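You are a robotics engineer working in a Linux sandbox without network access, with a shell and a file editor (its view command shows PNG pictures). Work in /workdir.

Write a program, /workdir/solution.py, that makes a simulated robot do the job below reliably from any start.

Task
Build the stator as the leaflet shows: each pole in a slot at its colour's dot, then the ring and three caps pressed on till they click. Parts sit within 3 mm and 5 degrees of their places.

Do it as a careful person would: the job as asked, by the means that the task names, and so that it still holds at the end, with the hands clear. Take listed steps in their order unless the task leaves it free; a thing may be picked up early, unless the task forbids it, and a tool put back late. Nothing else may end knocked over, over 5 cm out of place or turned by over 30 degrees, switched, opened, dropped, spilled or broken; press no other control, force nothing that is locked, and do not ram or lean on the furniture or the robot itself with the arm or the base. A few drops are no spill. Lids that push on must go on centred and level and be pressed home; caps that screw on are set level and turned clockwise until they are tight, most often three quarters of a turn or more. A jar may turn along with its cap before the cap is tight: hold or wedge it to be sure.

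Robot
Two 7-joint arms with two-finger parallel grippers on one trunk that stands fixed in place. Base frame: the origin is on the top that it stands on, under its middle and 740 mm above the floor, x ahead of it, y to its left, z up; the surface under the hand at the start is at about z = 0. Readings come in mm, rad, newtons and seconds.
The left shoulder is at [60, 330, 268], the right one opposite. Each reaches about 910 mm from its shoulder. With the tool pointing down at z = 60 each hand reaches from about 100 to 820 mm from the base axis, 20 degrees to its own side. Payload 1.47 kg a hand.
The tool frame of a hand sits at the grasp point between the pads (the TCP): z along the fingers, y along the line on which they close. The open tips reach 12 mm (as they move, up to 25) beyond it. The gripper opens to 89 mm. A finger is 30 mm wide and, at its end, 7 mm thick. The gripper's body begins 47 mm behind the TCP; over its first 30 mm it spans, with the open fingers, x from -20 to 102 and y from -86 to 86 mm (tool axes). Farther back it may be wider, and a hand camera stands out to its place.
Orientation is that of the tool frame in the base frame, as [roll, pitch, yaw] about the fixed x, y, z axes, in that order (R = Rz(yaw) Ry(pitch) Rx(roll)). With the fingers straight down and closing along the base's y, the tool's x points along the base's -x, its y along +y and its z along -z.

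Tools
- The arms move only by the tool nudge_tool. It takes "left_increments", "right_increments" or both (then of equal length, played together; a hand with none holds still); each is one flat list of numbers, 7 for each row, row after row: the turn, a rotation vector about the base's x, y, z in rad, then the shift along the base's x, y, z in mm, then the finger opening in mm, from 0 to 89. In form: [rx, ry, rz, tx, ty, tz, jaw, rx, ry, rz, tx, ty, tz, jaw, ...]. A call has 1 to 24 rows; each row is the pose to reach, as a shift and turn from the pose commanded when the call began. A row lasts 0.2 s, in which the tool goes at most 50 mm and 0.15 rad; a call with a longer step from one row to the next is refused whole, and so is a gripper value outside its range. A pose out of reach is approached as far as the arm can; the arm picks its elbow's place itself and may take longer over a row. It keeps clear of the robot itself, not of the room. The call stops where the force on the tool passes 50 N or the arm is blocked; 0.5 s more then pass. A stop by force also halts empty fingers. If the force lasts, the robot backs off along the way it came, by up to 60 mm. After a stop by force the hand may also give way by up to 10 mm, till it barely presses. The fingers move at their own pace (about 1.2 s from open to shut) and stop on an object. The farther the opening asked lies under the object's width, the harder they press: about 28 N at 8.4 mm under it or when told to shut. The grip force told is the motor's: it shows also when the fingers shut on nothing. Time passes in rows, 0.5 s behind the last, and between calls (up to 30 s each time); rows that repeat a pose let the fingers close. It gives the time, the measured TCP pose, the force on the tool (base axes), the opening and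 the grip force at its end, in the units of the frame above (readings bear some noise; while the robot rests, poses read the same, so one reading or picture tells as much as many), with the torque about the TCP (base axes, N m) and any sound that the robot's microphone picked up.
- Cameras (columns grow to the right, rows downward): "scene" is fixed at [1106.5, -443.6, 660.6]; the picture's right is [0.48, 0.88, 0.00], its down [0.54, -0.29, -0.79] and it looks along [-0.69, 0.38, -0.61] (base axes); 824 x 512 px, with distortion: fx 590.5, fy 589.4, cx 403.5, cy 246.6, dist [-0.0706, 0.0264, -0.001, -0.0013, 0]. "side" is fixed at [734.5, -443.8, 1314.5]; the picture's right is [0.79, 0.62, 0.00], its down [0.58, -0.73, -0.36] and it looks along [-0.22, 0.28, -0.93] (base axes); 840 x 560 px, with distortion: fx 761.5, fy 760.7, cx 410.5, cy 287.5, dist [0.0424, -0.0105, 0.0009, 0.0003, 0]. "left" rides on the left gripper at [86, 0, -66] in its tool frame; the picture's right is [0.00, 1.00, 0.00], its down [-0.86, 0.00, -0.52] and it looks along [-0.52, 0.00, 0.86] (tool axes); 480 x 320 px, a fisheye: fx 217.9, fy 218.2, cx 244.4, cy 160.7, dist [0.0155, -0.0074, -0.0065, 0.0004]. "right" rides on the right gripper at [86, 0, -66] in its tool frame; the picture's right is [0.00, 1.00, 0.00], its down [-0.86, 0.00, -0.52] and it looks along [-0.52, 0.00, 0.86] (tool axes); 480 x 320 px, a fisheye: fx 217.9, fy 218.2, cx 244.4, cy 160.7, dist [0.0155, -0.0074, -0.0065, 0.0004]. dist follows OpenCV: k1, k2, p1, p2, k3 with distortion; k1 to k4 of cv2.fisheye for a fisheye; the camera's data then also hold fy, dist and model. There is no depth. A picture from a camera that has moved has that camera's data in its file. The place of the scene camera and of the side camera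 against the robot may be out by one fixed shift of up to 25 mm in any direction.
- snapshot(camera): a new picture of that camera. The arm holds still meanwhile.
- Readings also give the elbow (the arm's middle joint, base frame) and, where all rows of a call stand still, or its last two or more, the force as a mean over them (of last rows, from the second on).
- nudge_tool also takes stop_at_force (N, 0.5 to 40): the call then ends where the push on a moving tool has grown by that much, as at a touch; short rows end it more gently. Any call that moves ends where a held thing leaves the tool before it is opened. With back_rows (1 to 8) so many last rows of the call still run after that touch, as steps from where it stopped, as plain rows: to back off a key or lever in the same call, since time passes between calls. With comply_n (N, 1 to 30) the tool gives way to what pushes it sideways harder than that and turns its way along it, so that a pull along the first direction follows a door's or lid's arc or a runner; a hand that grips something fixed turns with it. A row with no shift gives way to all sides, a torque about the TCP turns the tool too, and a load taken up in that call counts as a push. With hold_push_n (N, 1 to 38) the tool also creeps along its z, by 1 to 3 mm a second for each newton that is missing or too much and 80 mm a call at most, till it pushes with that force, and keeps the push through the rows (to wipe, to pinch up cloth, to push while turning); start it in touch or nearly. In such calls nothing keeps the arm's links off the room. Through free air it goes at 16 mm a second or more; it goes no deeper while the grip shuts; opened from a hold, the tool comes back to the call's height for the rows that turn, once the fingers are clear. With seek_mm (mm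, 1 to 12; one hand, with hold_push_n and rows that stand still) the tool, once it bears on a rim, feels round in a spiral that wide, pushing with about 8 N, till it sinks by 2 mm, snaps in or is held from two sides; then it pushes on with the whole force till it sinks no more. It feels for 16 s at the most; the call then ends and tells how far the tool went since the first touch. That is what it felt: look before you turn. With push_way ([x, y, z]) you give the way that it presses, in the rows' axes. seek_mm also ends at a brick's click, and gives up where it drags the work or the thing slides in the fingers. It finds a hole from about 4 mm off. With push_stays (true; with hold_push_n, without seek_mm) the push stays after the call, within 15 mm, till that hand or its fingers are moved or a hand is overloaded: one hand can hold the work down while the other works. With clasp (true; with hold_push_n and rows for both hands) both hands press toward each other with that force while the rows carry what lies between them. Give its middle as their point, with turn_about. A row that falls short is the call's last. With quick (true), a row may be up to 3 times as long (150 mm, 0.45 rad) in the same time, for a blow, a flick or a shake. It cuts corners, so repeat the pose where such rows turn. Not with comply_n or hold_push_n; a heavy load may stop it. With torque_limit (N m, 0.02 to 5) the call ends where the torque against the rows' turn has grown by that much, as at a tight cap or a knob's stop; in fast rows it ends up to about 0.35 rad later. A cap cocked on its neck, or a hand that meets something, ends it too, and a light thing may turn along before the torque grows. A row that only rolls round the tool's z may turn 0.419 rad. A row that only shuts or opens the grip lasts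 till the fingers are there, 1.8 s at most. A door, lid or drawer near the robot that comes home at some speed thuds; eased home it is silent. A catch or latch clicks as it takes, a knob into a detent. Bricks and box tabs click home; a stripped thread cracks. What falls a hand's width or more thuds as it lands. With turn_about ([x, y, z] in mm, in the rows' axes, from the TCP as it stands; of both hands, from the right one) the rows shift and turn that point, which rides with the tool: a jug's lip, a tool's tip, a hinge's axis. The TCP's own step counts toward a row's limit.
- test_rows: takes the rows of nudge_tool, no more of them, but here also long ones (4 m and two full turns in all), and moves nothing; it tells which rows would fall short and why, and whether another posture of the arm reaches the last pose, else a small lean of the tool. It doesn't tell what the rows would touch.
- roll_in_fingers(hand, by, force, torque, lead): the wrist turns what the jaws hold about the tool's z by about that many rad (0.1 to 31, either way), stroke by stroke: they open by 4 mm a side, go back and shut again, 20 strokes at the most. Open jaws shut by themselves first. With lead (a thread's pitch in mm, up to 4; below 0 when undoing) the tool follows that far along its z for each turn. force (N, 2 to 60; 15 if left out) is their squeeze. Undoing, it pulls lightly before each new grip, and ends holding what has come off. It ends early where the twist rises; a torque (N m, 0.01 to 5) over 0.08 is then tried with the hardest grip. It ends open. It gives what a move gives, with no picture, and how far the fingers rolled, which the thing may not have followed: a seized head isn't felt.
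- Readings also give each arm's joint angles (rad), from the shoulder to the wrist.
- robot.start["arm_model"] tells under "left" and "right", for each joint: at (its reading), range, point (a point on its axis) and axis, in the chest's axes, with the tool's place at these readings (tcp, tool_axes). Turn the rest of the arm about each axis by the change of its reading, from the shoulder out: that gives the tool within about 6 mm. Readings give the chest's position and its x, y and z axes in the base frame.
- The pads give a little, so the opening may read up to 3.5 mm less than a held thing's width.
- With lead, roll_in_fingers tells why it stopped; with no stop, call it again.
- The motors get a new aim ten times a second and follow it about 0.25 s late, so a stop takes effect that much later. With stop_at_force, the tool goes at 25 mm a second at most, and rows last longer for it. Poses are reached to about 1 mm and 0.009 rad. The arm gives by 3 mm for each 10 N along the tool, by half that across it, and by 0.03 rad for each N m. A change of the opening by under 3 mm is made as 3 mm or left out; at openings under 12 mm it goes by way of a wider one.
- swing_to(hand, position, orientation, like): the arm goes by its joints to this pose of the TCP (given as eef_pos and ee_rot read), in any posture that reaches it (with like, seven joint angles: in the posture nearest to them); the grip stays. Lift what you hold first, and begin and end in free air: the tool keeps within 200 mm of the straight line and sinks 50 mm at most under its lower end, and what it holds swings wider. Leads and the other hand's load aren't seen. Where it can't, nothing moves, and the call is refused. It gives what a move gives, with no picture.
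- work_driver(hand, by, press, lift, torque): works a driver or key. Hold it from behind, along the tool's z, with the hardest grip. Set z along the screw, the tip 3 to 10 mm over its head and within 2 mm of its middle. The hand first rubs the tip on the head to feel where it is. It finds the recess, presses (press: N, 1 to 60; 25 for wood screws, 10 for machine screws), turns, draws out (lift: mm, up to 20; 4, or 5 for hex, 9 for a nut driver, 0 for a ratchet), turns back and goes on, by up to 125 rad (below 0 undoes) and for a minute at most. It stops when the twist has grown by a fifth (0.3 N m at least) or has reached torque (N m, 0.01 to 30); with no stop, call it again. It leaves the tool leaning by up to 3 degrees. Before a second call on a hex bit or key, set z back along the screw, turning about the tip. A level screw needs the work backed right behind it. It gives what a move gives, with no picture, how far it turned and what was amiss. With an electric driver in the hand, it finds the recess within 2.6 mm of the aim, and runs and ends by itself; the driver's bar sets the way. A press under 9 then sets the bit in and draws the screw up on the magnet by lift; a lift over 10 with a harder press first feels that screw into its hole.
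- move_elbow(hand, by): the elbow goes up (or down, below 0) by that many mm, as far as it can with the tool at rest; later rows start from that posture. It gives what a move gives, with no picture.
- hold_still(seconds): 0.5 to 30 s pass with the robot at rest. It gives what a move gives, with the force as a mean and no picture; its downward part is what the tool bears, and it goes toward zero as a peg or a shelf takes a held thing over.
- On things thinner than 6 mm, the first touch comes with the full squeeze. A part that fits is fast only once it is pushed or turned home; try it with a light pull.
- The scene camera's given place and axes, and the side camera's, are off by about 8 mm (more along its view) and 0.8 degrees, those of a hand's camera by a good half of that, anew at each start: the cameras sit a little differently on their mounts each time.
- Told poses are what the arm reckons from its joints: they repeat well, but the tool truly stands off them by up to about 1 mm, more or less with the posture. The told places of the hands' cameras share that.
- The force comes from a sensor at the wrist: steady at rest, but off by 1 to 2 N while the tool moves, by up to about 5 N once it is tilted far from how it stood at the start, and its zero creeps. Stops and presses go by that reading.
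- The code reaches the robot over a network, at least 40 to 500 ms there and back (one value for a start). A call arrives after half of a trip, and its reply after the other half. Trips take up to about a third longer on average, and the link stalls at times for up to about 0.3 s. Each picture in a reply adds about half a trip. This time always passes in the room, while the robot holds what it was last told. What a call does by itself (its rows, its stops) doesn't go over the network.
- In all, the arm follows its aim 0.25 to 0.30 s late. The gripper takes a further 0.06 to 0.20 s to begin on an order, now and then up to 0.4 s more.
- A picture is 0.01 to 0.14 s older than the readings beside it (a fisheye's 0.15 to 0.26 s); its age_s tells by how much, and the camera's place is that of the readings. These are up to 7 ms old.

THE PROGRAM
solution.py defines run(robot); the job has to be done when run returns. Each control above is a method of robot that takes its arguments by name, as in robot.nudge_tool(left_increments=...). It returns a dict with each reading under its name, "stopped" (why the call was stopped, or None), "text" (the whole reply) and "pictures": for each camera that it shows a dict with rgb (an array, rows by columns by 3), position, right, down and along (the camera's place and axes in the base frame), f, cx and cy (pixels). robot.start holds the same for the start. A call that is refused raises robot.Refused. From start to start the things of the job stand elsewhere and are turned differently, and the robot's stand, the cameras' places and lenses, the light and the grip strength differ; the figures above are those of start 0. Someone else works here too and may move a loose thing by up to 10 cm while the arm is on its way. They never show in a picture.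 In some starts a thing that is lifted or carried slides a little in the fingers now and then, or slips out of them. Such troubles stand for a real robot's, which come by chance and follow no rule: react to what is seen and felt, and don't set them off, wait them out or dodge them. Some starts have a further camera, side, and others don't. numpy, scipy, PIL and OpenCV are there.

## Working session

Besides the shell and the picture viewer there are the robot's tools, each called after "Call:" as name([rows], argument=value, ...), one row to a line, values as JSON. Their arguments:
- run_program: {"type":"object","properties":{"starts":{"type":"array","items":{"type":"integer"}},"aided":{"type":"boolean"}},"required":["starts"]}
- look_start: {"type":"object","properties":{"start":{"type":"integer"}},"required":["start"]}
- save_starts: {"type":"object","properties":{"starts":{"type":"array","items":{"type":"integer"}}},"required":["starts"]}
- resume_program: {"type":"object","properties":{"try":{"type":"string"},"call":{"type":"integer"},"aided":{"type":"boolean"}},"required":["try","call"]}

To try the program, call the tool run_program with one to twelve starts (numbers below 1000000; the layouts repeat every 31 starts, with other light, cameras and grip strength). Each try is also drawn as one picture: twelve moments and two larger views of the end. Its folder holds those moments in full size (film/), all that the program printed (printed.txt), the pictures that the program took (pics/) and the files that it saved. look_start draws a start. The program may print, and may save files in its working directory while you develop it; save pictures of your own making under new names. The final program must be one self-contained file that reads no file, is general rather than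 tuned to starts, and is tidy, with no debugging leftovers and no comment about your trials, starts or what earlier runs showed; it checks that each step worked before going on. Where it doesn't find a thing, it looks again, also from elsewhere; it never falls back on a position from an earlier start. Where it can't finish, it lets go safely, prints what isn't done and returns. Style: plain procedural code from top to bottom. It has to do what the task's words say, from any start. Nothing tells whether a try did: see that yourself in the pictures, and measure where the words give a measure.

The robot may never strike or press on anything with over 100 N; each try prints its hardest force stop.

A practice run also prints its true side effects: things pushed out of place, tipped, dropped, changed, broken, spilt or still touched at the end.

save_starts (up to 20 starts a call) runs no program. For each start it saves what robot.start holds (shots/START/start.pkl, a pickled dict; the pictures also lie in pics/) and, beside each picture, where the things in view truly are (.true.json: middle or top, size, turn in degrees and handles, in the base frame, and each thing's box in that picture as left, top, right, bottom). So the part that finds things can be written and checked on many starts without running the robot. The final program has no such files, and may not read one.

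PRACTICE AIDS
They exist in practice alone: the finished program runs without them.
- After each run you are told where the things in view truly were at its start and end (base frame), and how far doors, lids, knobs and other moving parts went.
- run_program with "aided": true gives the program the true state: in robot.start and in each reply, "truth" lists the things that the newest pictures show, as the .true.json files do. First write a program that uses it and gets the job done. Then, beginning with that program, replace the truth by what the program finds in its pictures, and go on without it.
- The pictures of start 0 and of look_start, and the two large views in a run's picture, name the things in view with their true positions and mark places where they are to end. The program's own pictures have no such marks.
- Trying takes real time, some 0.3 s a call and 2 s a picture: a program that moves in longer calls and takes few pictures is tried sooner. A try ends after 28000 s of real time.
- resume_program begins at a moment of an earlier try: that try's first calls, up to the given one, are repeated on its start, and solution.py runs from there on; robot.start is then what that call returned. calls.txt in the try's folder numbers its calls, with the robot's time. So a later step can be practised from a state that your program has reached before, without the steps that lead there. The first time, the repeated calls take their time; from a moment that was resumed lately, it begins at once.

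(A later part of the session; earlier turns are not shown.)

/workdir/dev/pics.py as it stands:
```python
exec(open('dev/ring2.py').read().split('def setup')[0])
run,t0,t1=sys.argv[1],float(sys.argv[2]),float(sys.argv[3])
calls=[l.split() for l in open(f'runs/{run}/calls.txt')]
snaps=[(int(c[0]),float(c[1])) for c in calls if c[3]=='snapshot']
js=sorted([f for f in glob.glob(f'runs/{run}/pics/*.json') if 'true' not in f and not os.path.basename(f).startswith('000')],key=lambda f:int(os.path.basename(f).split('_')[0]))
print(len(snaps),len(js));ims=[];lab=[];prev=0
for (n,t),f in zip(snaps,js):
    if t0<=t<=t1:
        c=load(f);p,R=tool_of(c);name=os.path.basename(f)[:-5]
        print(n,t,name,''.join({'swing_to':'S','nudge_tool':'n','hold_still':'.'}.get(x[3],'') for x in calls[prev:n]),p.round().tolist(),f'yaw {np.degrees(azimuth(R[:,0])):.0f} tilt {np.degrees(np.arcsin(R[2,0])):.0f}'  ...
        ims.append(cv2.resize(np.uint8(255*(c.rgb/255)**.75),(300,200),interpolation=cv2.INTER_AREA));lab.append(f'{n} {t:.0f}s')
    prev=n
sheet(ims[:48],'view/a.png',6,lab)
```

View /workdir/view/a.png

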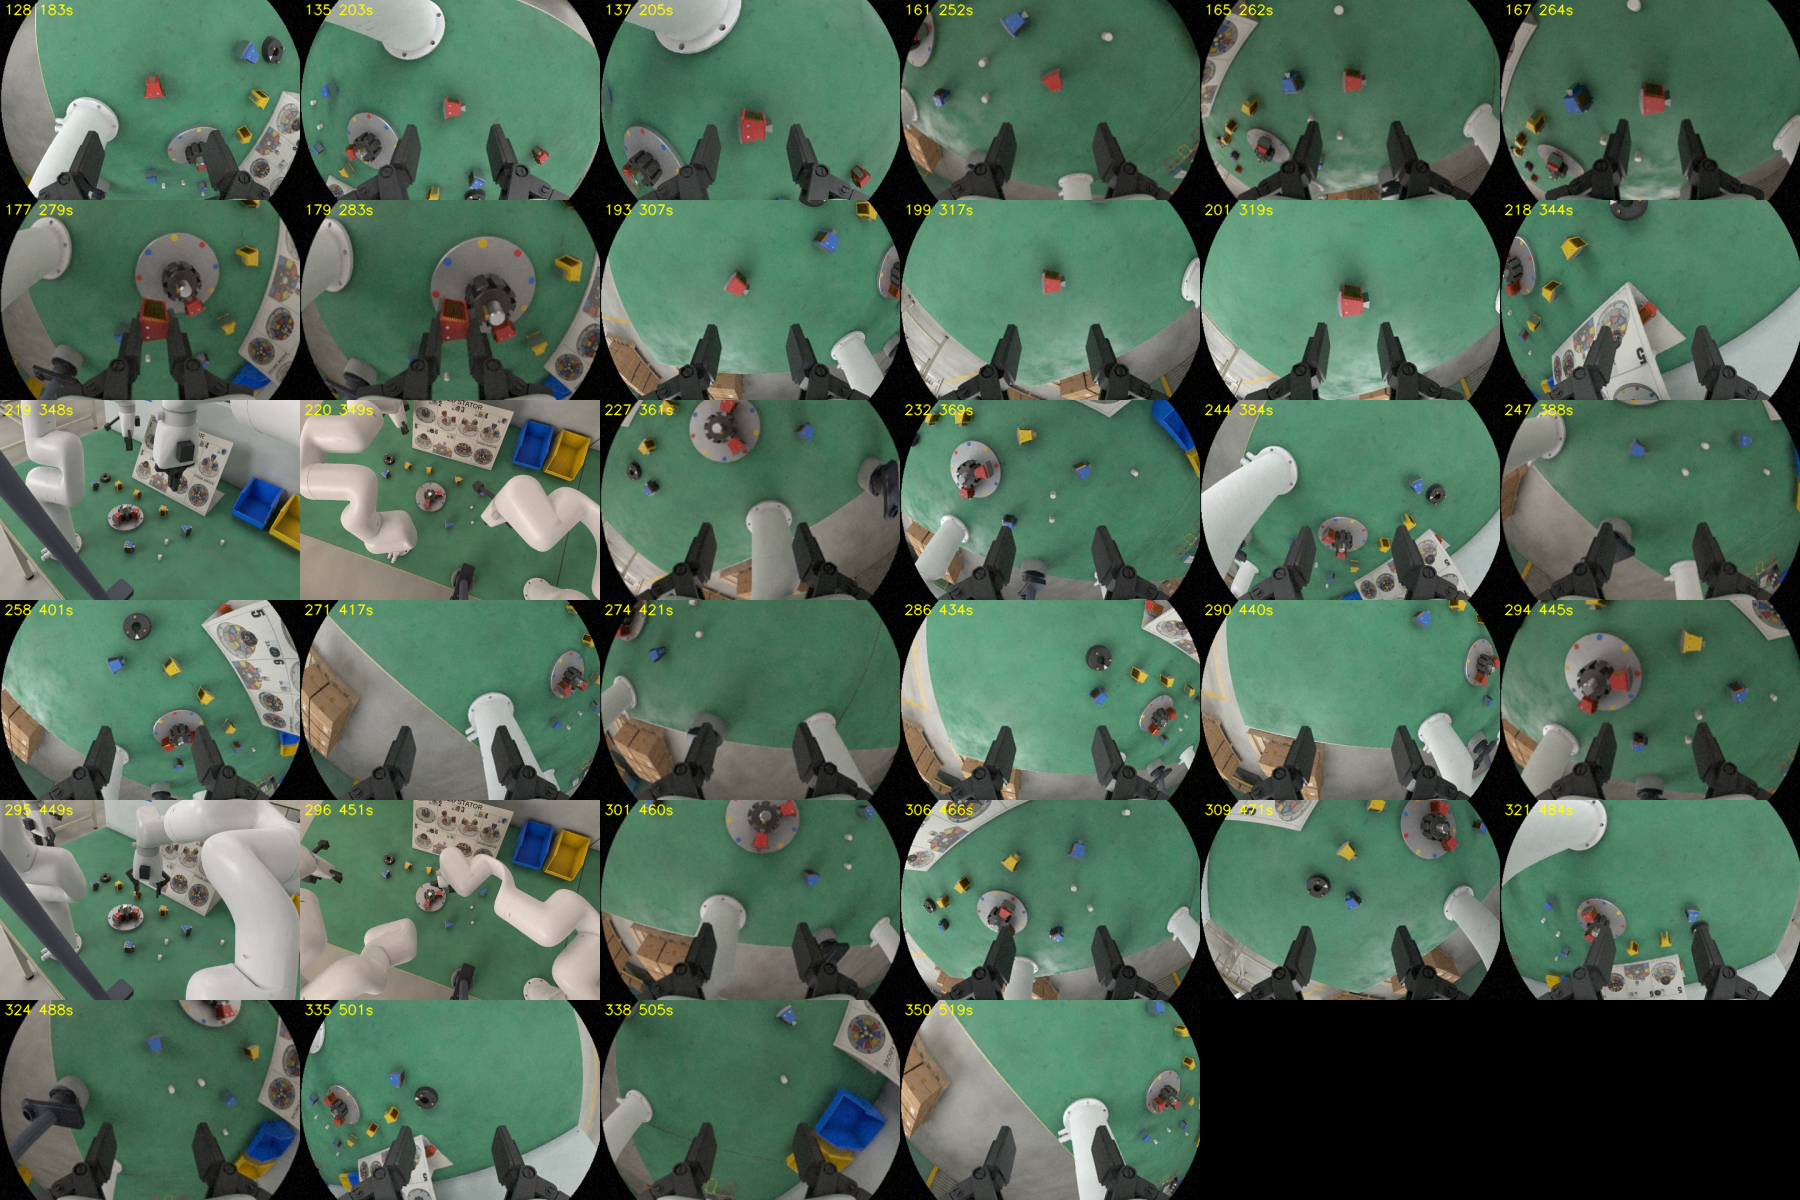

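```bash
cd /workdir; timeout 100 python dev/pics.py 043_start1046 880 1750; cat src/25_parts.py src/30_arm.py; for r in runs/*start1015 runs/*start23 runs/*start1054; do echo $r; cat $r/printed.txt | head -8; done
```

```text
329 329
520 896.1 570_left nnnnnnnnnnnnSSSS. [635.0, 39.0, 162.0] yaw 12 tilt -0
524 901.3 574_left nS. [639.0, 40.0, 160.0] yaw 2 tilt -0
526 903.4 576_left n [639.0, 40.0, 75.0] yaw -9 tilt -0
535 915.9 586_left nnnnnSS. [516.0, -90.0, 161.0] yaw -29 tilt -0
537 919.3 588_left n [515.0, -90.0, 111.0] yaw -30 tilt -0
559 958.9 611_right nnnnnnnnnnnnnnnSSSSS. [785.0, 6.0, 161.0] yaw 14 tilt 40
568 973.3 620_left nSSSSSS. [553.0, 105.0, 161.0] yaw -112 tilt -0
572 978.4 624_left SS. [788.0, 62.0, 161.0] yaw -23 tilt 40
577 991.7 629_left nSS. [862.0, 25.0, 161.0] yaw 10 tilt 59
579 994.7 631_left n [860.0, 25.0, 73.0] yaw 18 tilt 59
590 1010.7 643_right nnSSSSSSS. [793.0, -12.0, 161.0] yaw 27 tilt 40
602 1033.8 655_left nSSSSSSSSS. [861.0, 28.0, 161.0] yaw 7 tilt 59
603 1034.1 656_scene  [1141.0, -398.0, 578.0] 
604 1035.1 657_side  [882.0, -468.0, 1199.0] 
615 1053.0 668_right SSSSSSSSS. [792.0, 6.0, 160.0] yaw 12 tilt 40
616 1059.0 669_scene  [1141.0, -398.0, 578.0] 
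617 1060.2 670_side  [882.0, -468.0, 1199.0] 
624 1071.5 677_scene nSSSS. [1141.0, -398.0, 578.0] 
625 1072.3 678_side  [882.0, -468.0, 1199.0] 
629 1078.2 682_right SS. [227.0, 23.0, 160.0] yaw 101 tilt -0
633 1083.2 686_right SS. [576.0, -42.0, 161.0] yaw 77 tilt 0
636 1088.9 689_right S. [727.0, -394.0, 160.0] yaw 133 tilt -0
648 1108.5 705_right SSSSSS.SSS. [791.0, -445.0, 160.0] yaw -3 tilt 40
654 1116.0 711_left SSSS. [-18.0, -119.0, 160.0] yaw 165 tilt -0
664 1131.5 722_right SSSSSSSS. [268.0, 133.0, 160.0] yaw -39 tilt -0
669 1139.0 727_right SSS. [355.0, -423.0, 161.0] yaw -109 tilt -0
682 1161.5 740_right SSSSSSSSSSS. [244.0, 314.0, 160.0] yaw 74 tilt 40
693 1177.9 751_left SSSSSSSSS. [317.0, -222.0, 160.0] yaw -95 tilt 0
706 1207.2 765_right SSSSSSS.SSS. [901.0, -420.0, 161.0] yaw -12 tilt 40
710 1212.8 769_right SS. [755.0, -396.0, 160.0] yaw -44 tilt 40
720 1229.6 779_right SSSSSSSS. [-18.0, 113.0, 161.0] yaw 44 tilt -0
730 1245.9 789_right SSSSSSSS. [-47.0, -497.0, 160.0] yaw 71 tilt 40
740 1266.3 800_right SSSSSSSS. [252.0, 279.0, 160.0] yaw -32 tilt -0
749 1281.6 809_left SSSSSSS. [60.0, -96.0, 160.0] yaw -24 tilt -0
754 1287.4 814_left SSS. [465.0, 79.0, 160.0] yaw 15 tilt -0
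765 1304.2 825_right SSSSS.SSS. [36.0, 63.0, 160.0] yaw 95 tilt -0
769 1309.2 829_right SS. [419.0, -44.0, 160.0] yaw -27 tilt -0
778 1321.9 839_right SSSS.SS. [775.0, 22.0, 160.0] yaw 4 tilt 40
792 1346.0 853_left nSSSSSSSSSSS. [860.0, 27.0, 161.0] yaw 7 tilt 59
793 1346.5 854_scene  [1141.0, -398.0, 578.0] 
794 1347.5 855_side  [882.0, -468.0, 1199.0] 
802 1362.2 863_right SSSSSS. [420.0, -43.0, 160.0] yaw 118 tilt -0
812 1375.7 873_right SSSSSSSS. [310.0, -382.0, 160.0] yaw -70 tilt -0
833 1403.4 894_right SSSSSSSSSSSS.SSS.SS. [814.0, -39.0, 161.0] yaw 48 tilt 40
842 1421.9 904_left nSSSSSS. [861.0, 34.0, 161.0] yaw -23 tilt 60
843 1422.2 905_scene  [1141.0, -398.0, 578.0] 
844 1422.8 906_side  [882.0, -468.0, 1199.0] 
853 1436.2 915_right SSSSSSS. [390.0, -90.0, 230.0] yaw 19 tilt -0
856 1441.1 918_right S. [390.0, -269.0, 230.0] yaw -98 tilt -0
859 1444.9 921_right S. [569.0, -269.0, 230.0] yaw -103 tilt -0
865 1453.0 927_left nSSS. [569.0, 89.0, 231.0] yaw -146 tilt 0
869 1457.4 931_left SS. [389.0, 89.0, 231.0] yaw -154 tilt -0
873 1465.3 935_left SS. [662.0, 67.0, 230.0] yaw 14 tilt 40
880 1475.6 942_right SSSSS. [661.0, -103.0, 231.0] yaw 8 tilt 40
886 1483.2 948_left SSSS. [209.0, -92.0, 231.0] yaw -115 tilt -0
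892 1490.9 954_right SSSS. [210.0, 91.0, 230.0] yaw 140 tilt -0
898 1499.2 961_right SSSS. [709.0, -224.0, 230.0] yaw 132 tilt -0
909 1516.8 972_left SSSSSSSSS. [210.0, -270.0, 231.0] yaw 38 tilt -0
919 1532.6 982_right SSSSSSSS. [211.0, 270.0, 230.0] yaw -35 tilt -0
927 1544.5 990_right SSSSSS. [-150.0, -89.0, 230.0] yaw 5 tilt -0
944 1575.9 1007_left SSSSSSSSSSSSSSS. [-150.0, -271.0, 230.0] yaw 121 tilt -0
949 1582.0 1013_right SSS. [829.0, -421.0, 160.0] yaw -10 tilt 40
961 1602.6 1025_right SSSSSSSSSS. [-110.0, -329.0, 160.0] yaw 3 tilt 40
971 1617.5 1039_scene SSSSSSS.n [1141.0, -398.0, 578.0] 
972 1618.1 1040_side  [882.0, -468.0, 1199.0] 
988 1645.3 1056_right SSSSSSSSSSSSSS. [390.0, 90.0, 230.0] yaw 131 tilt -0
995 1654.4 1063_left SSSSS. [433.0, 93.0, 161.0] yaw -112 tilt -0
1000 1660.5 1068_left SSS. [550.0, -12.0, 161.0] yaw -110 tilt -0
1006 1668.5 1074_left SSSS. [-17.0, -129.0, 160.0] yaw 125 tilt -0
1011 1674.9 1079_left SSS. [392.0, 96.0, 160.0] yaw -93 tilt -0
1026 1693.4 1094_right SSSSSSSSSSSSS. [56.0, -57.0, 160.0] yaw -78 tilt -0
1030 1700.6 1102_scene SS. [1141.0, -398.0, 578.0] 
1031 1701.2 1103_side  [882.0, -468.0, 1199.0] 
1038 1711.6 1110_left SSSSS. [569.0, 89.0, 231.0] yaw -39 tilt -0
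1050 1727.9 1122_left SSSSSSSSSS. [390.0, -90.0, 230.0] yaw -64 tilt -0
1059 1740.5 1135_right SSSSSSS. [570.0, -271.0, 231.0] yaw 15 tilt -0
1063 1744.7 1139_right SS. [685.0, 26.0, 231.0] yaw 44 tilt 40
1066 1748.5 1142_right S. [694.0, -160.0, 231.0] yaw 52 tilt 40
# ---------------------------------------------------------------- the parts

COLOURS = ("red", "yellow", "blue")
MATERIALS = ("plastic", "steel", "coil", "black", "brass", "white", "hole")
PLATE_TOP, DOT_CIRCLE, DOT_RADIUS = 12.0, 67.0, 4.75
PLATE, HUB, SHAFT = (74.0, PLATE_TOP), (29.0, 42.0), (12.0, 64.0)  # radius and height
POLE_CIRCLE, POLE_SEAT, RING_SEAT, CAP_SEAT = 41.9, 31.0, 56.5, 69.5
STUD_CIRCLE, STUD_ANGLES = 19.1, np.radians([60, 180, 300])


def circle(radius, corners, x=0.0, y=0.0):
    return radius * heading(np.arange(corners) * 2 * np.pi / corners)[:, :2] + (x, y)


def wedge(x0, half0, x1, half1):
    return np.array([(x0, -half0), (x1, -half1), (x1, half1), (x0, half0)], float)


def face(outline, z, material, facing=1):
    return [(np.c_[outline, np.full(len(outline), z)][::facing], material)]


def prism(outline, bottom, top, material, sides=None):
    walls = [(np.array([(*a, bottom), (*b, bottom), (*b, top), (*a, top)]), sides or material)
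             for a, b in zip(outline, np.roll(outline, -1, 0))]
    return walls + face(outline, top, material) + face(outline, bottom, material, -1)


def make_shape(pieces, stack_axis, rests, mark):
    """A part of convex pieces that lie in a row along one axis. It can rest with any of `rests` pointing down."""
    faces = [item for piece in pieces for item in piece]
    corners = np.vstack([outline for outline, _ in faces])
    spans = [(min(o[:, stack_axis].min() for o, _ in piece), max(o[:, stack_axis].max() for o, _ in piece))
             for piece in pieces for _ in piece]
    # A mark is a face of the material `mark` that lies on an end face of its piece.
    marks, first = [], 1
    for piece in pieces:
        top = next(k for k, (outline, _) in enumerate(piece) if np.ptp(outline[:, 2]) == 0)
        marks += [(first + k, first + top + int(outline[0, 2] < 0)) for k, (outline, material) in enumerate(piece)
                  if k > top + 1 and material == mark]
        first += len(piece)
    return SimpleNamespace(marks=marks, corners=corners, cuts=np.cumsum([0] + [len(outline) for outline, _ in faces]),
                           normals=np.array([np.cross(o[1] - o[0], o[2] - o[1]) for o, _ in faces]),
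                           materials=np.array([-1] + [MATERIALS.index(material) for _, material in faces]),
                           stack_axis=stack_axis, spans=np.array(spans), radius=norm(corners).max(),
                           rests=np.array(rests, float) / norm(np.array(rests, float))[:, None])


# Each part's frame lies in its middle, z up as fitted. A pole's x points outwards, the ring's at its keyway.
PINS = ((7.2, 6.1), (7.2, -6.1))
BOBBIN = [prism(wedge(-10.85, 9.8, -8.7, 9.8), -19, 17.1, "plastic"),
          prism(wedge(-8.7, 8.8, 10.8, 12.8), -18.6, 17.1, "plastic", "coil")
          + face(circle(1.6, 6, *PINS[0]), 18, "steel") + face(circle(1.6, 6, *PINS[1]), 18, "steel"),
          prism(wedge(10.8, 14.7, 13.3, 14.7), -19, 17.1, "plastic")]
SHOE = np.array([(13.3, -17.5), (16, -18.5), (17.8, -9), (18.4, 0), (17.8, 9), (16, 18.5), (13.3, 17.5)])
POLE = make_shape(BOBBIN + [prism(wedge(-18.5, 5, -10.85, 2.5), -13, 11, "steel"), prism(SHOE, -13, 11, "steel")], 0,
                  [(0, 0, -1), (0, 0, 1), (-0.29, 1, 0), (-0.29, -1, 0), (-1, 0, 0), (1, 0, 0)], None)
RING = make_shape([prism(circle(29.8, 24), -14, -12.5, "black") + face(circle(9.1, 16), -14, "hole", -1),
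                   prism(circle(25.9, 24), -12.5, 3, "black") + face(circle(9.1, 16), 3, "hole")
                   + face(wedge(8, 3.4, 13, 3.4), 3, "hole") + face(wedge(15, 0.1, 24.1, 4.1), 3.9, "white")]
                  + [prism(circle(2.6, 8, *STUD_CIRCLE * heading(a)[:2]), 3, 12.5, "brass") for a in STUD_ANGLES], 2,
                  [(0, 0, -1), (0, 0, 1), (1, 0, 0.2)], "white")
CAP = make_shape([prism(circle(6.5, 16), -9, 9, "white") + face(circle(3.2, 10), -9, "hole", -1)], 2,
                 [(0, 0, -1), (0, 0, 1), (1, 0, 0)], "hole")
GIRTH, HALF_HEIGHT = {"cap": 7, "ring": 30}, {"cap": 9, "ring": 13}
NAMES = {"red": "red pole", "yellow": "yellow pole", "blue": "blue pole", "ring": "ring", "cap": "cap"}
SHAPES = {"red": POLE, "yellow": POLE, "blue": POLE, "ring": RING, "cap": CAP}


def resting(shape, down, xy, yaw):
    """Place and axes of a part that rests on the mat with its direction `down` pointing down."""
    axis = np.cross(down, -UP) + (1e-9, 0, 0)
    R = rot_z(yaw) @ rot(axis / norm(axis) * np.arccos(-down[2]))
    return at_height(xy, (shape.corners @ down).max()), R


# ---------------------------------------------------------------- the arms

SHOULDER = {"left": np.array([60.0, 330.0, 268.0]), "right": np.array([60.0, -330.0, 268.0])}
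JOINT_SIGN = {"left": np.array([-1, 1, -1, 1, -1, 1, -1]), "right": np.ones(7)}
JOINT_LOW = np.array([-3.054, -2.024, -3.054, -0.052, -3.054, -1.658, -3.054])
JOINT_HIGH = np.array([3.054, 2.059, 3.054, 3.159, 3.054, 3.106, 3.054])
UPPER_ARM = np.array([52.5, 0.0, 293.0])
FOREARM = np.array([-77.5, 0.0, 342.5])
WRIST_TO_TCP = np.array([-76.0, 0.0, 246.8])
HALF_TURN = np.diag([-1.0, -1.0, 1.0])


def link_frames(hand, q):
    """Origin and axes of each link from the upper arm out; the last are the tool's."""
    q = np.moveaxis(q * JOINT_SIGN[hand], -1, 0)
    r2 = rot_z(q[0]) @ rot_y(q[1])
    r3 = r2 @ rot_z(q[2])
    r4 = r3 @ rot_y(q[3])
    r5 = r4 @ rot_z(q[4])
    r6 = r5 @ rot_y(q[5])
    elbow = SHOULDER[hand] + r3 @ UPPER_ARM
    wrist = elbow + r4 @ FOREARM
    return [(SHOULDER[hand] + 0 * elbow, r2), (elbow, r3), (elbow, r4), (wrist, r5), (wrist, r6),
            (wrist + r6 @ WRIST_TO_TCP, r6 @ rot_z(q[6]) @ HALF_TURN)]


def postures(hand, p, R):
    """Joint angles that put the tool at p with axes R, for a fine row of angles of the last joint."""
    q7 = np.linspace(-3, 3, 241)
    r6 = R @ HALF_TURN @ rot_z(-q7)
    span = p - r6 @ WRIST_TO_TCP - SHOULDER[hand]
    bend = (norm(span) ** 2 - UPPER_ARM @ UPPER_ARM - FOREARM @ FOREARM) / (2 * norm(UPPER_ARM) * norm(FOREARM))
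    q4 = np.arctan2(*UPPER_ARM[::2]) - np.arctan2(*FOREARM[::2]) + np.arccos(np.clip(bend, -1, 1))
    span4, span6 = rot_y(-q4) @ UPPER_ARM + FOREARM, np.einsum("nij,ni->nj", r6, span)
    sine = -span6[:, 1] / span4[:, 0]
    real = (abs(bend) < 1) & (abs(sine) < 1)
    found = []
    for q5 in (np.arcsin(np.clip(sine, -1, 1)), np.pi - np.arcsin(np.clip(sine, -1, 1))):
        q6 = np.arctan2(span4[:, 0] * np.cos(q5), span4[:, 2]) - np.arctan2(span6[:, 0], span6[:, 2])
        r3 = r6 @ rot_y(-q6) @ rot_z(-q5) @ rot_y(-q4)
        for s in (1, -1):
            q = np.stack([np.arctan2(s * r3[:, 1, 2], s * r3[:, 0, 2]), s * np.arccos(np.clip(r3[:, 2, 2], -1, 1)),
                          np.arctan2(s * r3[:, 2, 1], -s * r3[:, 2, 0]), q4, wrap(q5), wrap(q6), q7], 1)
            q = q * JOINT_SIGN[hand]
            found.append(q[real & (q > JOINT_LOW).all(1) & (q < JOINT_HIGH).all(1)])
    return np.vstack(found)


runs/036_start1015
cap: the left arm falls short of the pose; trying again.
The stator is built.
runs/021_start23
calls 908 pics 157 cpu 202 25 prints;  908 PRINT Not done, as no attempt with the cap worked: cap.
runs/025_start23
calls 660 pics 155 cpu 318 31 prints;  660 PRINT Not done, as no attempt with the cap worked: cap.
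runs/026_start23
calls 109 pics 13 cpu 11 0 prints;  107 install -> ==== cap 1 clock 880.6 cpu 12
runs/043_start1054
No second look: no hand gets a view of the place.
cap: the part is not as it was seen; trying again.
No second look: no hand gets a view of the place.
cap: the part is not as it was seen; trying again.
No second look: no hand gets a view of the place.
cap: the part is not as it was seen; trying again.
cap: the fingers shut on nothing; trying again.
The stator is built.
```

View /workdir/view/a.png

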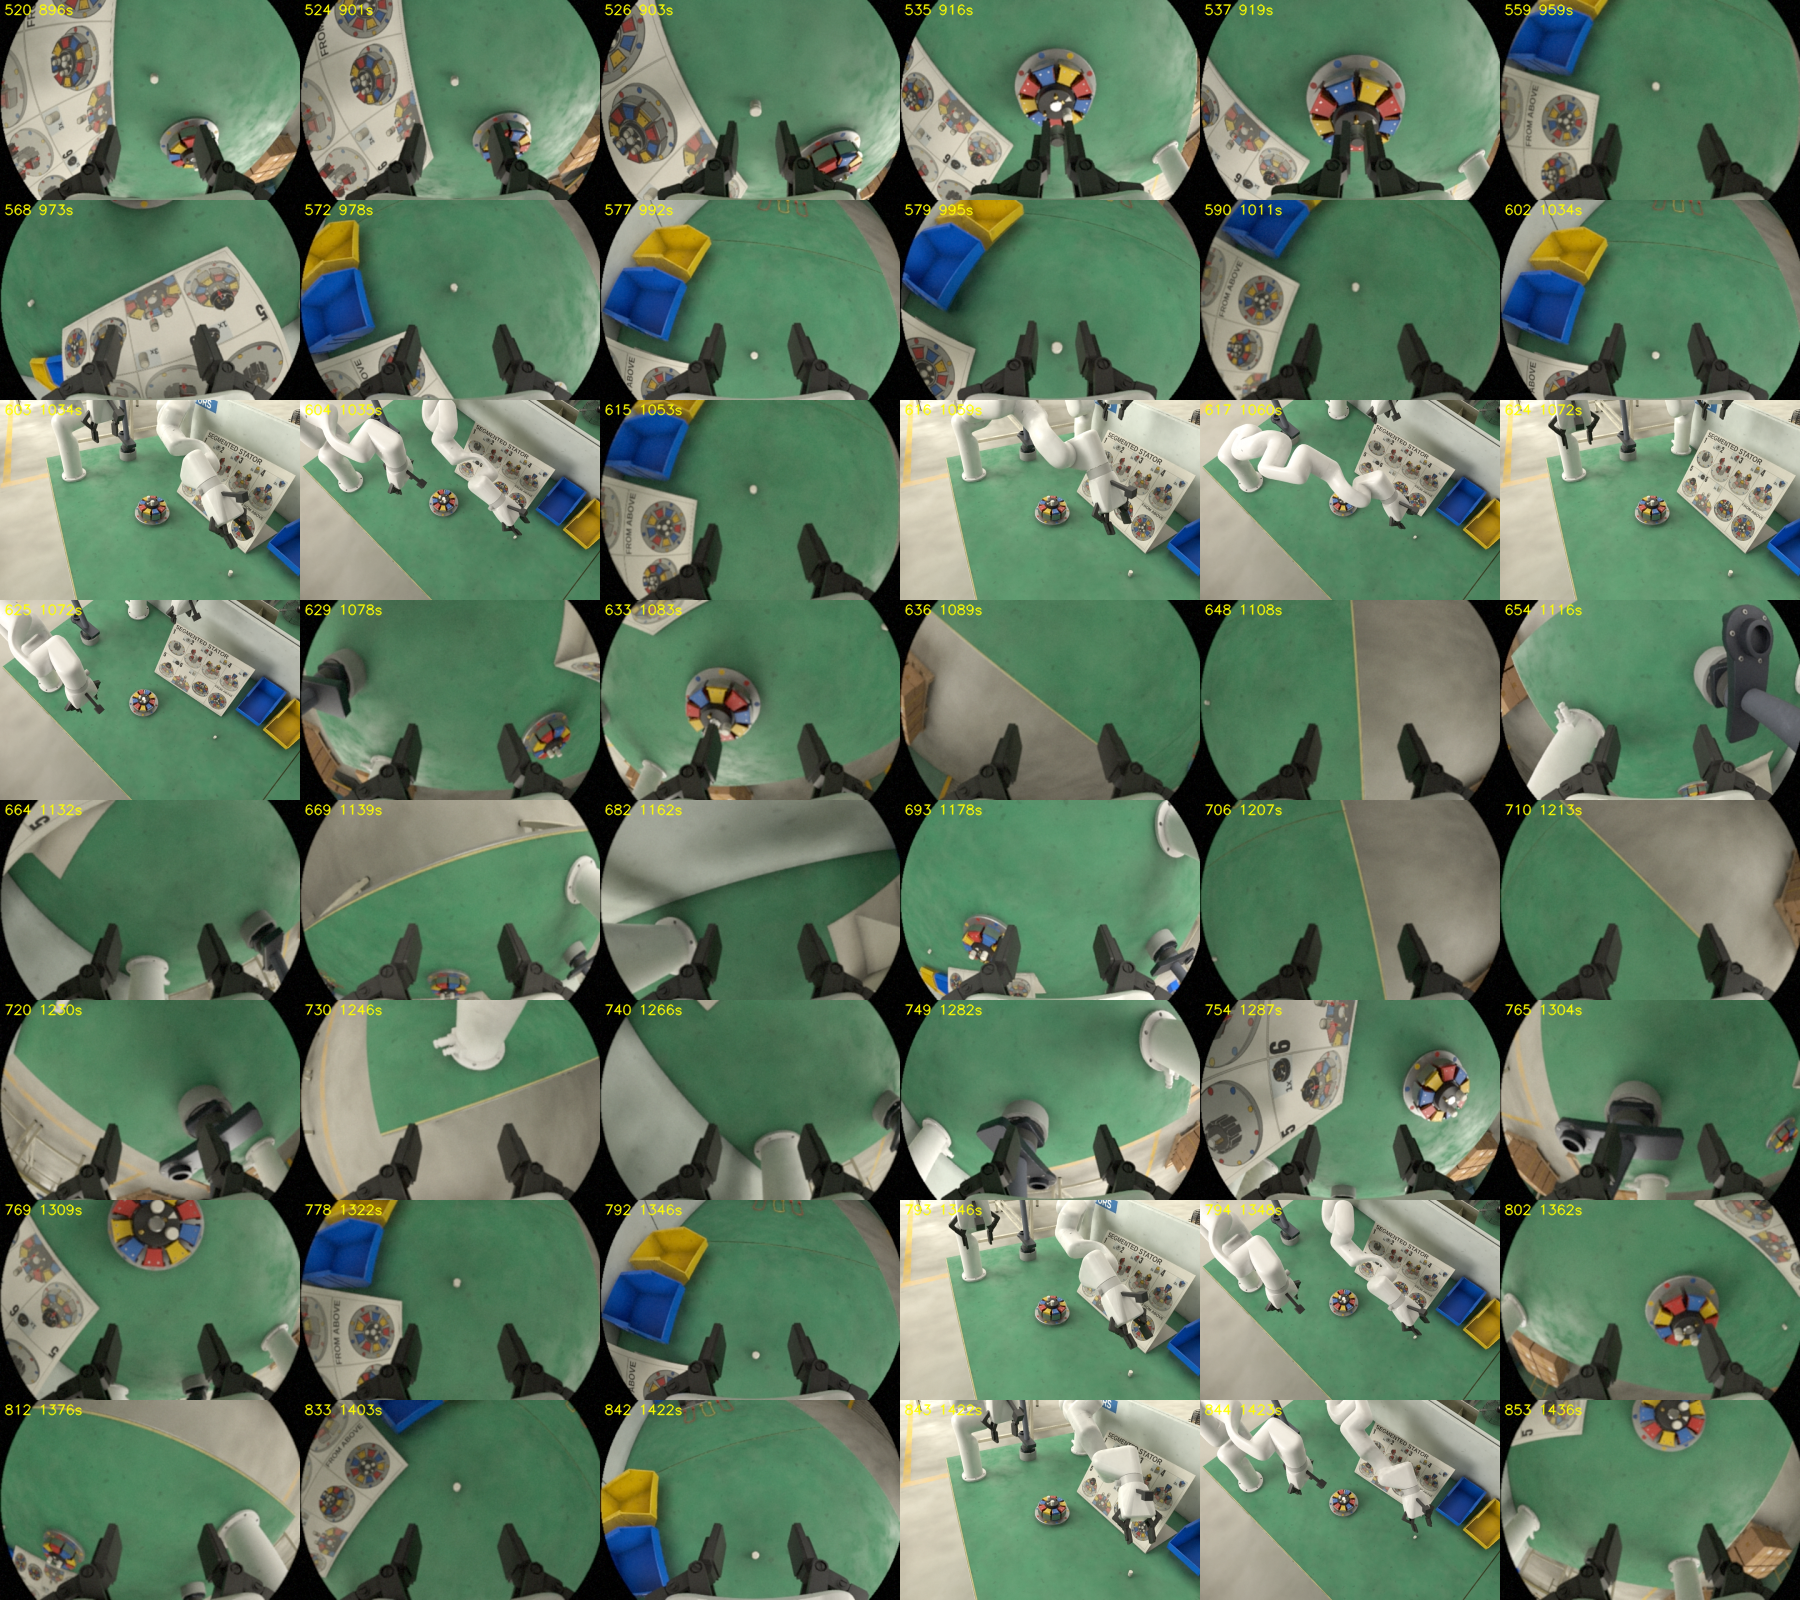

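```bash
cd /workdir; cat src/60_vision.py; cat dev/ring2.py | head -30; cat dev/build.sh
```

```text
# ---------------------------------------------------------------- seeing

def lens_mask(cam):
    """Pixels inside the lens's picture circle."""
    lit = cv2.findNonZero(cv2.morphologyEx(np.uint8(cam.rgb.max(2) > 12), cv2.MORPH_OPEN, disc(1)))
    return cv2.erode(cv2.fillConvexPoly(np.zeros(cam.rgb.shape[:2], np.uint8), cv2.convexHull(lit), 1), disc(2)) > 0


def covered_by(cam, bodies):
    """Pixels that small convex bodies, given by their corners, cover."""
    mask = np.zeros(cam.rgb.shape[:2], np.uint8)
    for corners in bodies:
        pixels = project(cam, corners)
        if (pixels[:, 0] > -1000).any():
            cv2.fillConvexPoly(mask, cv2.convexHull(np.int32(np.round(pixels[pixels[:, 0] > -1000]))), 1)
    return mask > 0


def silhouettes(cam, things):
    """Pixels that upright cylinders (x, y, radius, top, bottom) cover."""
    return covered_by(cam, [np.vstack([np.c_[circle(radius, 16, x, y), np.full(16, z)] for z in ends])
                            for x, y, radius, *ends in things])


def finger_mask(cam, p, R, opening):
    """Pixels that the fingers of a tool at p, R cover."""
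    half, tip = opening / 2, tip_reach(opening)
    blocks = ((16, 0, 9, 42, -1), (16, 2, 15, 50, 10), (13, 3, 26, 75, 36), (13, 10, 60, 95, 60))
    return covered_by(cam, [p + np.array([(a, side * (half + b), tip - c) for a in (-x, x) for b in (inner, outer)
                                          for c in (back, front)]) @ R.T
                            for x, inner, outer, back, front in blocks for side in (-1, 1)])


def balls_mask(cam, balls, margin=0):
    return covered_by(cam, [ball[:3] + circle(ball[3] + margin, 10) @ axes_towards(cam, ball[:3])[:2] for ball in balls])


def stand_mask(cam):
    """Pixels that the mast and the feet of the arms cover."""
    feet = [(x, y, radius, *ends) for x, y, _ in SHOULDER.values() for radius, *ends in ((66, 10, 0), (46, 60, 10))]
    plate = MAST_PLATE[0] + MAST_PLATE[1] * np.stack(np.meshgrid(*[(-1, 1)] * 3), -1).reshape(-1, 3)
    return (silhouettes(cam, feet + [(0, 0, 53, 36, 0), (0, 0, 35, 90, 0), (*MAST_BALLS[0, :2], 42, 115, 85)])
            | covered_by(cam, [plate]) | balls_mask(cam, MAST_BALLS[MAST_BALLS[:, 2] < cam.origin[2] - 50]))


def leaflet_mask(cam):
    """Pixels that the leaflet covers."""
    along, up = np.meshgrid(np.linspace(-1, 1, 13) * (LEAFLET_HALF_WIDTH + 3), np.linspace(-3, LEAFLET_HEIGHT / LEAFLET_SLOPE[2], 7))
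    board = S.leaflet[0] + (up[..., None] * LEAFLET_SLOPE + along[..., None] * (0, 1, 0)) @ S.leaflet[1].T
    return covered_by(cam, [board[i:i + 2, k:k + 2].reshape(4, 3) for i in range(6) for k in range(12)])


def take_picture(name):
    """A new picture; `valid` marks the pixels that show the room rather than the robot."""
    if not S.settled:
        rest()
    cam = camera_of(listen(S.robot.snapshot(camera=name))["pictures"][name])
    cam.name, cam.valid = name, lens_mask(cam)
    if name in HANDS:
        cam = remounted(cam, S.mount[name])
        cam.valid &= ~(finger_mask(cam, *tool_pose(name), width(name)) | balls_mask(cam, balls_now(other_hand(name))))
    else:
        cam.valid &= ~balls_mask(cam, np.vstack([balls_now(hand) for hand in HANDS]), 15)
    cam.valid &= ~stand_mask(cam)
    return cam


def colour_masks(rgb):
    """Pixels that look like each of the three colours of the poles and dots."""
    r, g, b = np.moveaxis(np.log(np.maximum(rgb, 0) + np.float32(8)), -1, 0)
    return {"red": (r - g > 0.38) & (r - b > 0.3) & (g - b < 0.5 * (r - g)),
            "yellow": (g - b > 0.42) & (r - g > -0.1) & (r - g < 0.2 + 0.3 * (g - b)),
            "blue": (b - r > 0.33) & (b - g > 0.15)}


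def axes_towards(cam, point):
    along = (point - cam.origin) / norm(point - cam.origin)
    right = np.cross(cam.axes[1], along)
    return np.array([right / norm(right), np.cross(along, right / norm(right)), along])


def close_up(cam, point, radius):
    """An undistorted cut-out of the picture round the point, as a camera of its own."""
    distance, axes = norm(point - cam.origin), axes_towards(cam, point)
    focal = max(cam.focal[0], 24 * distance / radius)
    half = int(focal * radius / distance) + 2
    u, v = np.meshgrid(*[np.arange(-half, half + 1) / focal] * 2)
    points = cam.origin + np.stack([u, v, np.ones_like(u)], -1) @ axes
    layers = look_up(cam, np.float32(np.dstack([cam.rgb, cam.valid])), points)
    return SimpleNamespace(origin=cam.origin, axes=axes, focal=focal, half=half, pixel=distance / focal,
                           rgb=cv2.GaussianBlur(layers[..., :3], (0, 0), 0.5), valid=layers[..., 3] > 0.99)


def draw(view, shape, p, R, zoom=1):
    """An image of face numbers, 0 where the part is not, enlarged by `zoom`."""
    eye = (view.origin - p) @ R
    seen = (shape.corners - eye) @ R.T @ view.axes.T
    pixels = np.int32(16 * ((seen[:, :2] / seen[:, 2:] * view.focal + view.half + 0.5) * zoom - 0.5))
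    facing = ((eye - shape.corners[shape.cuts[:-1]]) * shape.normals).sum(1) > 0
    nearness = -abs(np.clip(eye[shape.stack_axis], *shape.spans.T) - eye[shape.stack_axis])
    image = np.zeros(((2 * view.half + 1) * zoom,) * 2, np.uint8)
    for k in np.argsort(nearness, kind="stable"):
        if facing[k]:
            cv2.fillConvexPoly(image, pixels[shape.cuts[k]:shape.cuts[k + 1]], int(k) + 1, shift=4)
    return image


def fill_in(image, known):
    """The image where it is known, smoothly carried on over the rest."""
    weight = np.float32(known)[..., None]
    total = sum(share * cv2.GaussianBlur(np.dstack([image * weight, weight]), (0, 0), sigma)
                for sigma, share in ((1.5, 1), (4, 1e-2), (15, 1e-4)))
    return total[..., :3] / (total[..., 3:] + 1e-12)


def refine_pose(view, kind, shape, p, R, freedom, unknown=None, rounds=6):
    """Moves the part till its drawing, each face in a colour of its own, fits the picture.

    The rows of `freedom` are the shifts and turns (six numbers) by which the pose may be off.
    `unknown` marks the pixels that need not be background; without it, these are the part's own.
    """
    zoom, size = 3, view.rgb.shape[1::-1]
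    x, count = np.zeros(len(freedom)), len(shape.materials)
    steps = 0.5 * view.pixel / (norm(freedom[:, :3]) + 0.7 * shape.radius * norm(freedom[:, 3:]))
    colours = np.zeros((count, 3), np.float32)

    def pose(x):
        return p + x @ freedom[:, :3], rot(x @ freedom[:, 3:]) @ R

    def paint(faces):
        fine = np.take(np.c_[colours, np.float32(np.arange(count) > 0)], faces, 0)
        coarse = cv2.resize(fine, size, interpolation=cv2.INTER_AREA)
        return cv2.GaussianBlur(coarse[..., :3] + (1 - coarse[..., 3:]) * behind, (0, 0), 0.85)

    for turn in range(rounds + 1):
        faces = draw(view, shape, *pose(x), zoom)
        part = faces[1::zoom, 1::zoom] > 0
        if turn == 0 or unknown is None:
            behind = fill_in(view.rgb, view.valid & ~(cv2.dilate(np.uint8(part), disc(2)) > 0 if unknown is None else unknown))
        areas = np.bincount(faces.ravel(), minlength=count)
        for again in range(2):
            left = view.rgb - paint(faces) if turn or again else view.rgb
            left = cv2.resize(left, faces.shape[::-1], interpolation=cv2.INTER_NEAREST).reshape(-1, 3)
            colours[1:] += (np.array([np.bincount(faces.ravel(), c, count) for c in left.T]) / np.maximum(areas, 1)).T[1:]
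        miss = (view.rgb - paint(faces)) * view.valid[..., None]
        scale = 10 + 0.2 * view.rgb.mean()
        weight = 1 / (1 + (norm(miss) / scale) ** 2)
        if turn < rounds:
            slopes = np.array([paint(draw(view, shape, *pose(x + d), zoom)) - paint(draw(view, shape, *pose(x - d), zoom))
                               for d in np.diag(steps)]) * view.valid[..., None] / (2 * steps[:, None, None, None])
            weighted = (slopes * weight[..., None]).reshape(len(x), -1) / (2 * scale) ** 2
            change = np.linalg.solve(weighted @ slopes.reshape(len(x), -1).T + np.eye(len(x)), weighted @ miss.ravel() - x)
            x += np.clip(1.5 * change, -3 * steps, 3 * steps)

    # Small marks tell apart the poses that look alike: the ring's arrow, a cap's bore.
    marks = [np.clip(norm(np.log((abs(colours[k]) + 10) / (abs(colours[ground]) + 10))) / 0.25 - 1, -1, 1)
             for k, ground in shape.marks if areas[k] > 2 * zoom ** 2]
    counted = (part if unknown is None else part | unknown) & view.valid
    materials = shape.materials[faces[1::zoom, 1::zoom]]
    scores = np.take_along_axis(material_scores(view, kind), materials[..., None], 2)
    main = (materials == shape.materials[1]) & view.valid
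    p, R = pose(x)
    return SimpleNamespace(kind=kind, p=p, R=R, marked=np.mean(marks) if marks else 0.0,
                           misfit=(1 - weight)[counted].sum() * (view.pixel / shape.radius) ** 2 / 2,
                           likeness=scores[part].sum() / max(part.sum(), 1), coloured=scores[main].sum() / max(main.sum(), 1))


def material_scores(view, kind):
    """For each material, how strongly each pixel speaks for it against the mat."""
    mat, masks = mat_mask(view.rgb), colour_masks(view.rgb)
    light = view.rgb.mean(2) / (np.median(view.rgb[mat].mean(1)) if mat.any() else 70)
    own = masks.get(kind, np.zeros_like(mat))
    pale = (light > 1.0) & ~(masks["red"] | masks["yellow"] | masks["blue"])
    scores = {"plastic": np.select([own, mat], [1.5, -1.5], 0.0), "steel": np.select([own, mat], [-0.7, -0.3], 1.0),
              "coil": np.select([own, mat], [-0.3, -0.7], 1.0), "black": np.select([mat, light < 1], [-1.0, 1.0], 0.2),
              "brass": np.select([masks["yellow"], mat], [3.0, -1.0], 0.5),
              "white": np.select([mat, pale], [-0.7, 3.0 if kind == "ring" else 1.5], 0.3),
              "hole": np.select([mat, pale], [0.0, 0.0], 1.0)}
    return np.float32(np.dstack([scores[name] for name in MATERIALS]) * view.valid[..., None])


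def turn_between(kind, a, b):
    """The angle between two sets of axes of a part; a cap's turn about its own axis does not count."""
    return np.arccos(np.clip(a[:, 2] @ b[:, 2], -1, 1)) if kind == "cap" else norm(rotvec(a @ b.T))


def doubt(fit):
    return fit.misfit - 0.1 * fit.marked - 0.2 * fit.likeness - 0.02 * fit.R[2, 2]


MAT_ROUND = {**dict.fromkeys(SHAPES, 0.45), "cap": 0.75}  # the least share of mat round a part that lies in the open
ON_THE_LEVEL = np.array([(8, 0, 0, 0, 0, 0), (0, 8, 0, 0, 0, 0), (0, 0, 0, 0, 0, 0.3)])


def share_round(cam, mask, valid, kind, p):
    """The mask's share of what shows round a part at p."""
    points = p + circle(SHAPES[kind].radius + 10, 24)[None] @ axes_towards(cam, p)[:2]
    masked, seen = look_up(cam, np.float32(np.dstack([mask & valid, valid])), points).sum((0, 1))
    return masked / max(seen, 1)


def find_pins(view, p, R, reach):
    """How far off their places the pins show on the end that a pole turns to the camera; None if it has none."""
    across = np.arange(-reach, reach + 0.1, 0.25)
    shifts = np.stack(np.meshgrid(across[abs(across) <= 1.5], across), -1).reshape(-1, 1, 2)
    greyness, z = 0, 18.5 * np.sign((view.origin - p) @ R[:, 2])
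    for pin in PINS:
        points = np.insert(pin + shifts + np.vstack([circle(0.6, 4), circle(3.4, 12)]), 2, z, -1)
        seen = (p + points @ R.T - view.origin) @ view.axes.T
        colours = np.log(cv2.remap(view.rgb, np.float32(seen[..., :2] / seen[..., 2:] * view.focal + view.half), None, cv2.INTER_LINEAR) + 10)
        middle, ground = colours[:, :4].mean(1), np.median(colours[:, 4:], 1)
        tint = np.median(ground, 0) - np.median(ground, 0).mean()
        greyness += (ground - middle) @ tint / (tint @ tint + 1e-6) / len(PINS)
    if greyness.max() > 0.085:
        return np.average(shifts[:, 0], 0, np.maximum(greyness - 0.7 * greyness.max(), 0))
    return None


def wrong_end(view, p, R):
    """Whether the end that a pole turns to the camera is not the one that its pose says; only its top has two pins."""
    eye = (view.origin - p) @ R
    return abs(eye[2]) - 17 > 0.25 * norm(eye) and (find_pins(view, p, R, 1.5) is None) == (eye[2] > 0)


def match_part(cam, kind, spot, like=None, slack=18.0):
    """Tries the part near the spot in all the ways it can rest, or in those close to the axes `like`; gives the best fit."""
    shape = SHAPES[kind]
    cam = SimpleNamespace(**{**vars(cam), "valid": cam.valid & ~leaflet_mask(cam)})
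    view = close_up(cam, at_height(spot, 0.6 * shape.radius), shape.radius + slack)
    scores, margin = material_scores(view, kind), int(slack / view.pixel)
    guesses = []
    for rest, down in enumerate(shape.rests):
        for yaw in np.radians(np.arange(0, 1 if shape is CAP and down[2] else 360, 10)):
            p, R = resting(shape, down, spot, yaw)
            if like is not None and turn_between(kind, R, like) > 0.3:
                continue
            materials = shape.materials[draw(view, shape, p, R, 3)[1::3, 1::3]][margin:-margin, margin:-margin]
            fit = sum(cv2.matchTemplate(scores[..., m], np.float32(materials == m), cv2.TM_CCORR)
                      for m in set(shape.materials[1:]))
            _, best, _, (u, v) = cv2.minMaxLoc(fit)
            ray = p - view.origin + view.pixel * ((u - margin) * view.axes[0] + (v - margin) * view.axes[1])
            guesses.append((best, rest, yaw, view.origin + ray * (p[2] - view.origin[2]) / ray[2], R))
    guesses.sort(key=lambda guess: -guess[0])
    chosen = []
    for guess in guesses:
        if guess[0] > 0.8 * guesses[0][0] and all(guess[1] != c[1] or abs(wrap(guess[2] - c[2])) > 0.45 for c in chosen):
            chosen.append(guess)
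    if not chosen:
        return None
    view = close_up(cam, chosen[0][3], shape.radius + 5)
    covered = np.any([draw(view, shape, p, R) for *_, p, R in chosen[:7]], 0)
    unknown = cv2.dilate(np.uint8((cv2.dilate(np.uint8(covered), disc(2)) > 0) & ~mat_mask(view.rgb)), disc(1)) > 0
    fits = [refine_pose(view, kind, shape, p, R, ON_THE_LEVEL, unknown) for *_, p, R in chosen[:7]]
    best = min(fits, key=doubt)
    if shape is POLE and (like is None or like[2, 2] > 0.7) and wrong_end(view, best.p, best.R):
        best = refine_pose(view, kind, shape, best.p, best.R * (1, -1, -1), ON_THE_LEVEL, unknown)
    # Glare and the mat's image in the steel spoil the colours; less of them will do for a part that is known already.
    alike = best.likeness > (0.48 if like is None else 0.25) and best.coloured > 0.5 and best.misfit < 0.75
    in_the_open = share_round(cam, mat_mask(cam.rgb), cam.valid, kind, best.p) > 0.6 * MAT_ROUND[kind]
    # A bin's corner can look like a pole, but its colour goes on beyond the outline.
    of_a_bin = shape is POLE and share_round(cam, colour_masks(cam.rgb)[kind], cam.valid, kind, best.p) > 0.3
    return best if alike and in_the_open and not of_a_bin else None


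def on_workplace(p):
    """Whether the point lies on the mat round the carrier, and not in a bin or on another bench."""
    return (PLATE[0] + 6 < norm((p - S.centre)[:2]) < WORKPLACE and not near_robot(p, 60)
            and on_grid(S.to_mat, p) < 40 and on_grid(S.to_bins, p) > 10)


def spot_parts(cam):
    """Kinds and rough places of the patches on the mat that have the colour and the size of a part."""
    rgb = cv2.GaussianBlur(np.float32(cam.rgb), (0, 0), 0.6)
    mat, masks = mat_mask(cam.rgb), colour_masks(rgb)
    light = rgb.mean(2) / fill_in(rgb, mat).mean(2).clip(10)
    tinted = masks["red"] | masks["yellow"] | masks["blue"]
    masks.update(yellow=masks["yellow"] & (light > 0.85), ring=~mat & (light < 0.9), cap=~mat & ~tinted & (light > 1.15))
    valid = cam.valid & ~leaflet_mask(cam)
    rim = cv2.erode(np.uint8(cam.valid), disc(3), borderValue=0) == 0
    spots = []
    for kind, mask in masks.items():
        height, smallest, largest = {"cap": (11, 7, 23), "ring": (12, 36, 72)}.get(kind, (24, 11, 52))
        mask = cv2.morphologyEx(np.uint8(mask & valid), cv2.MORPH_CLOSE, disc(1 if kind == "cap" else 2))
        _, labels, stats, middles = cv2.connectedComponentsWithStats(mask)
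        for label in 1 + np.flatnonzero(stats[1:, 4] > 6):
            p = on_level(cam, middles[label], height)
            distance = norm(p - cam.origin)
            size, length = np.array([np.sqrt(stats[label, 4]), stats[label, 2:4].max()]) * distance / cam.focal[0]
            if not smallest < size < largest or length > 1.7 * largest or cam.origin[2] < 0.25 * distance:
                continue
            if not on_workplace(p) or on_leaflet(cam, p):
                continue
            share = share_round(cam, mat, valid, kind, p) / MAT_ROUND[kind]
            crowded = any(norm(np.cross(spot.p - p, axes_towards(cam, p)[2])) < 30 for spot in spots)
            if share > 0.6 and (kind in COLOURS or not crowded):
                plain = share > 1 and not rim[labels == label].any() and norm((p - S.centre)[:2]) > PLATE[0] + distance / 30
                spots.append(SimpleNamespace(kind=kind, p=p, distance=distance, plain=plain))
    return spots
exec(open('dev/env.py').read())
import os
def load(f):
    d=json.load(open(f));d['rgb']=cv2.imread(f[:-4]+'png')[...,::-1].copy()
    c=camera_of(d);c.valid=lens_mask(c);c.name='left' if 'left' in f else 'right';c.n=int(os.path.basename(f).split('_')[0]);return c
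def tool_of(c):
    # tool axes from camera axes
    A=np.array([[0,1,0],[-.857,0,-.515],[-.515,0,.857]]);R=c.axes.T@A
    return c.origin-R@np.array([86,0,-66.]),R
def setup(run):
    js=sorted(glob.glob(f'runs/{run}/pics/*_left.json')+glob.glob(f'runs/{run}/pics/*_right.json'),key=lambda f:int(os.path.basename(f).split('_')[0]))
    cams=[load(f) for f in js]
    cal=[c for c in cams[:32] if abs(tool_of(c)[0][2]-190)<2 or abs(tool_of(c)[0][2]-145)<2]
    S.centre=at_height(tool_of(cal[0])[0],0);S.yaw=0.;S.dot_colours=np.zeros((9,3));S.calibrated=[];S.mount={h:np.zeros(6) for h in HANDS}
    close=[]
    for c in cal[:3]: sight_carrier(c,220)
    for h in HANDS:
        views=[(c,s) for c in cal if c.name==h for s in [sight_carrier(c,140)] if s]
        if len(views)<4: continue
        def misses(x): return np.concatenate([dot_misses(remounted(c,x[:6]),s,x[6:]) for c,s in views]+[x[:6]/(5,5,5,.01,.01,.01)])
        r=least_squares(misses,np.r_[np.zeros(6),S.centre[:2],S.yaw],loss='soft_l1')
        S.mount[h],S.centre,S.yaw=r.x[:6],at_height(r.x[6:],0),r.x[8];close+=[remounted(c,r.x[:6]) for c,_ in views]
    S.calibrated=list(HANDS)
    S.key=int(np.argmax(sum(key_scores(c) for c in close)))
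    return cams
if __name__=='__main__':
  for run in sorted(glob.glob('runs/'+sys.argv[1])):
    run=os.path.basename(run);cams=setup(run);out=[];ims=[]
    first=[k for k,c in enumerate(cams) if norm((tool_of(c)[0]-S.centre)[:2])<12 and 75<tool_of(c)[0][2]<95 and k>len(cams)-45]
    for k,c in enumerate(cams):
#!/bin/bash
cd /workdir; python - "$@" <<'P'
import sys,glob
parts=[open(f).read().strip('\n') for f in sorted(glob.glob('src/*.py'))]
s='\n\n\n'.join(parts)+'\n'
for f in sys.argv[1:]: s+=open(f).read()
compile(s,'solution.py','exec');open('solution.py','w').write(s);print(len(s.split('\n')),'lines')
P
```

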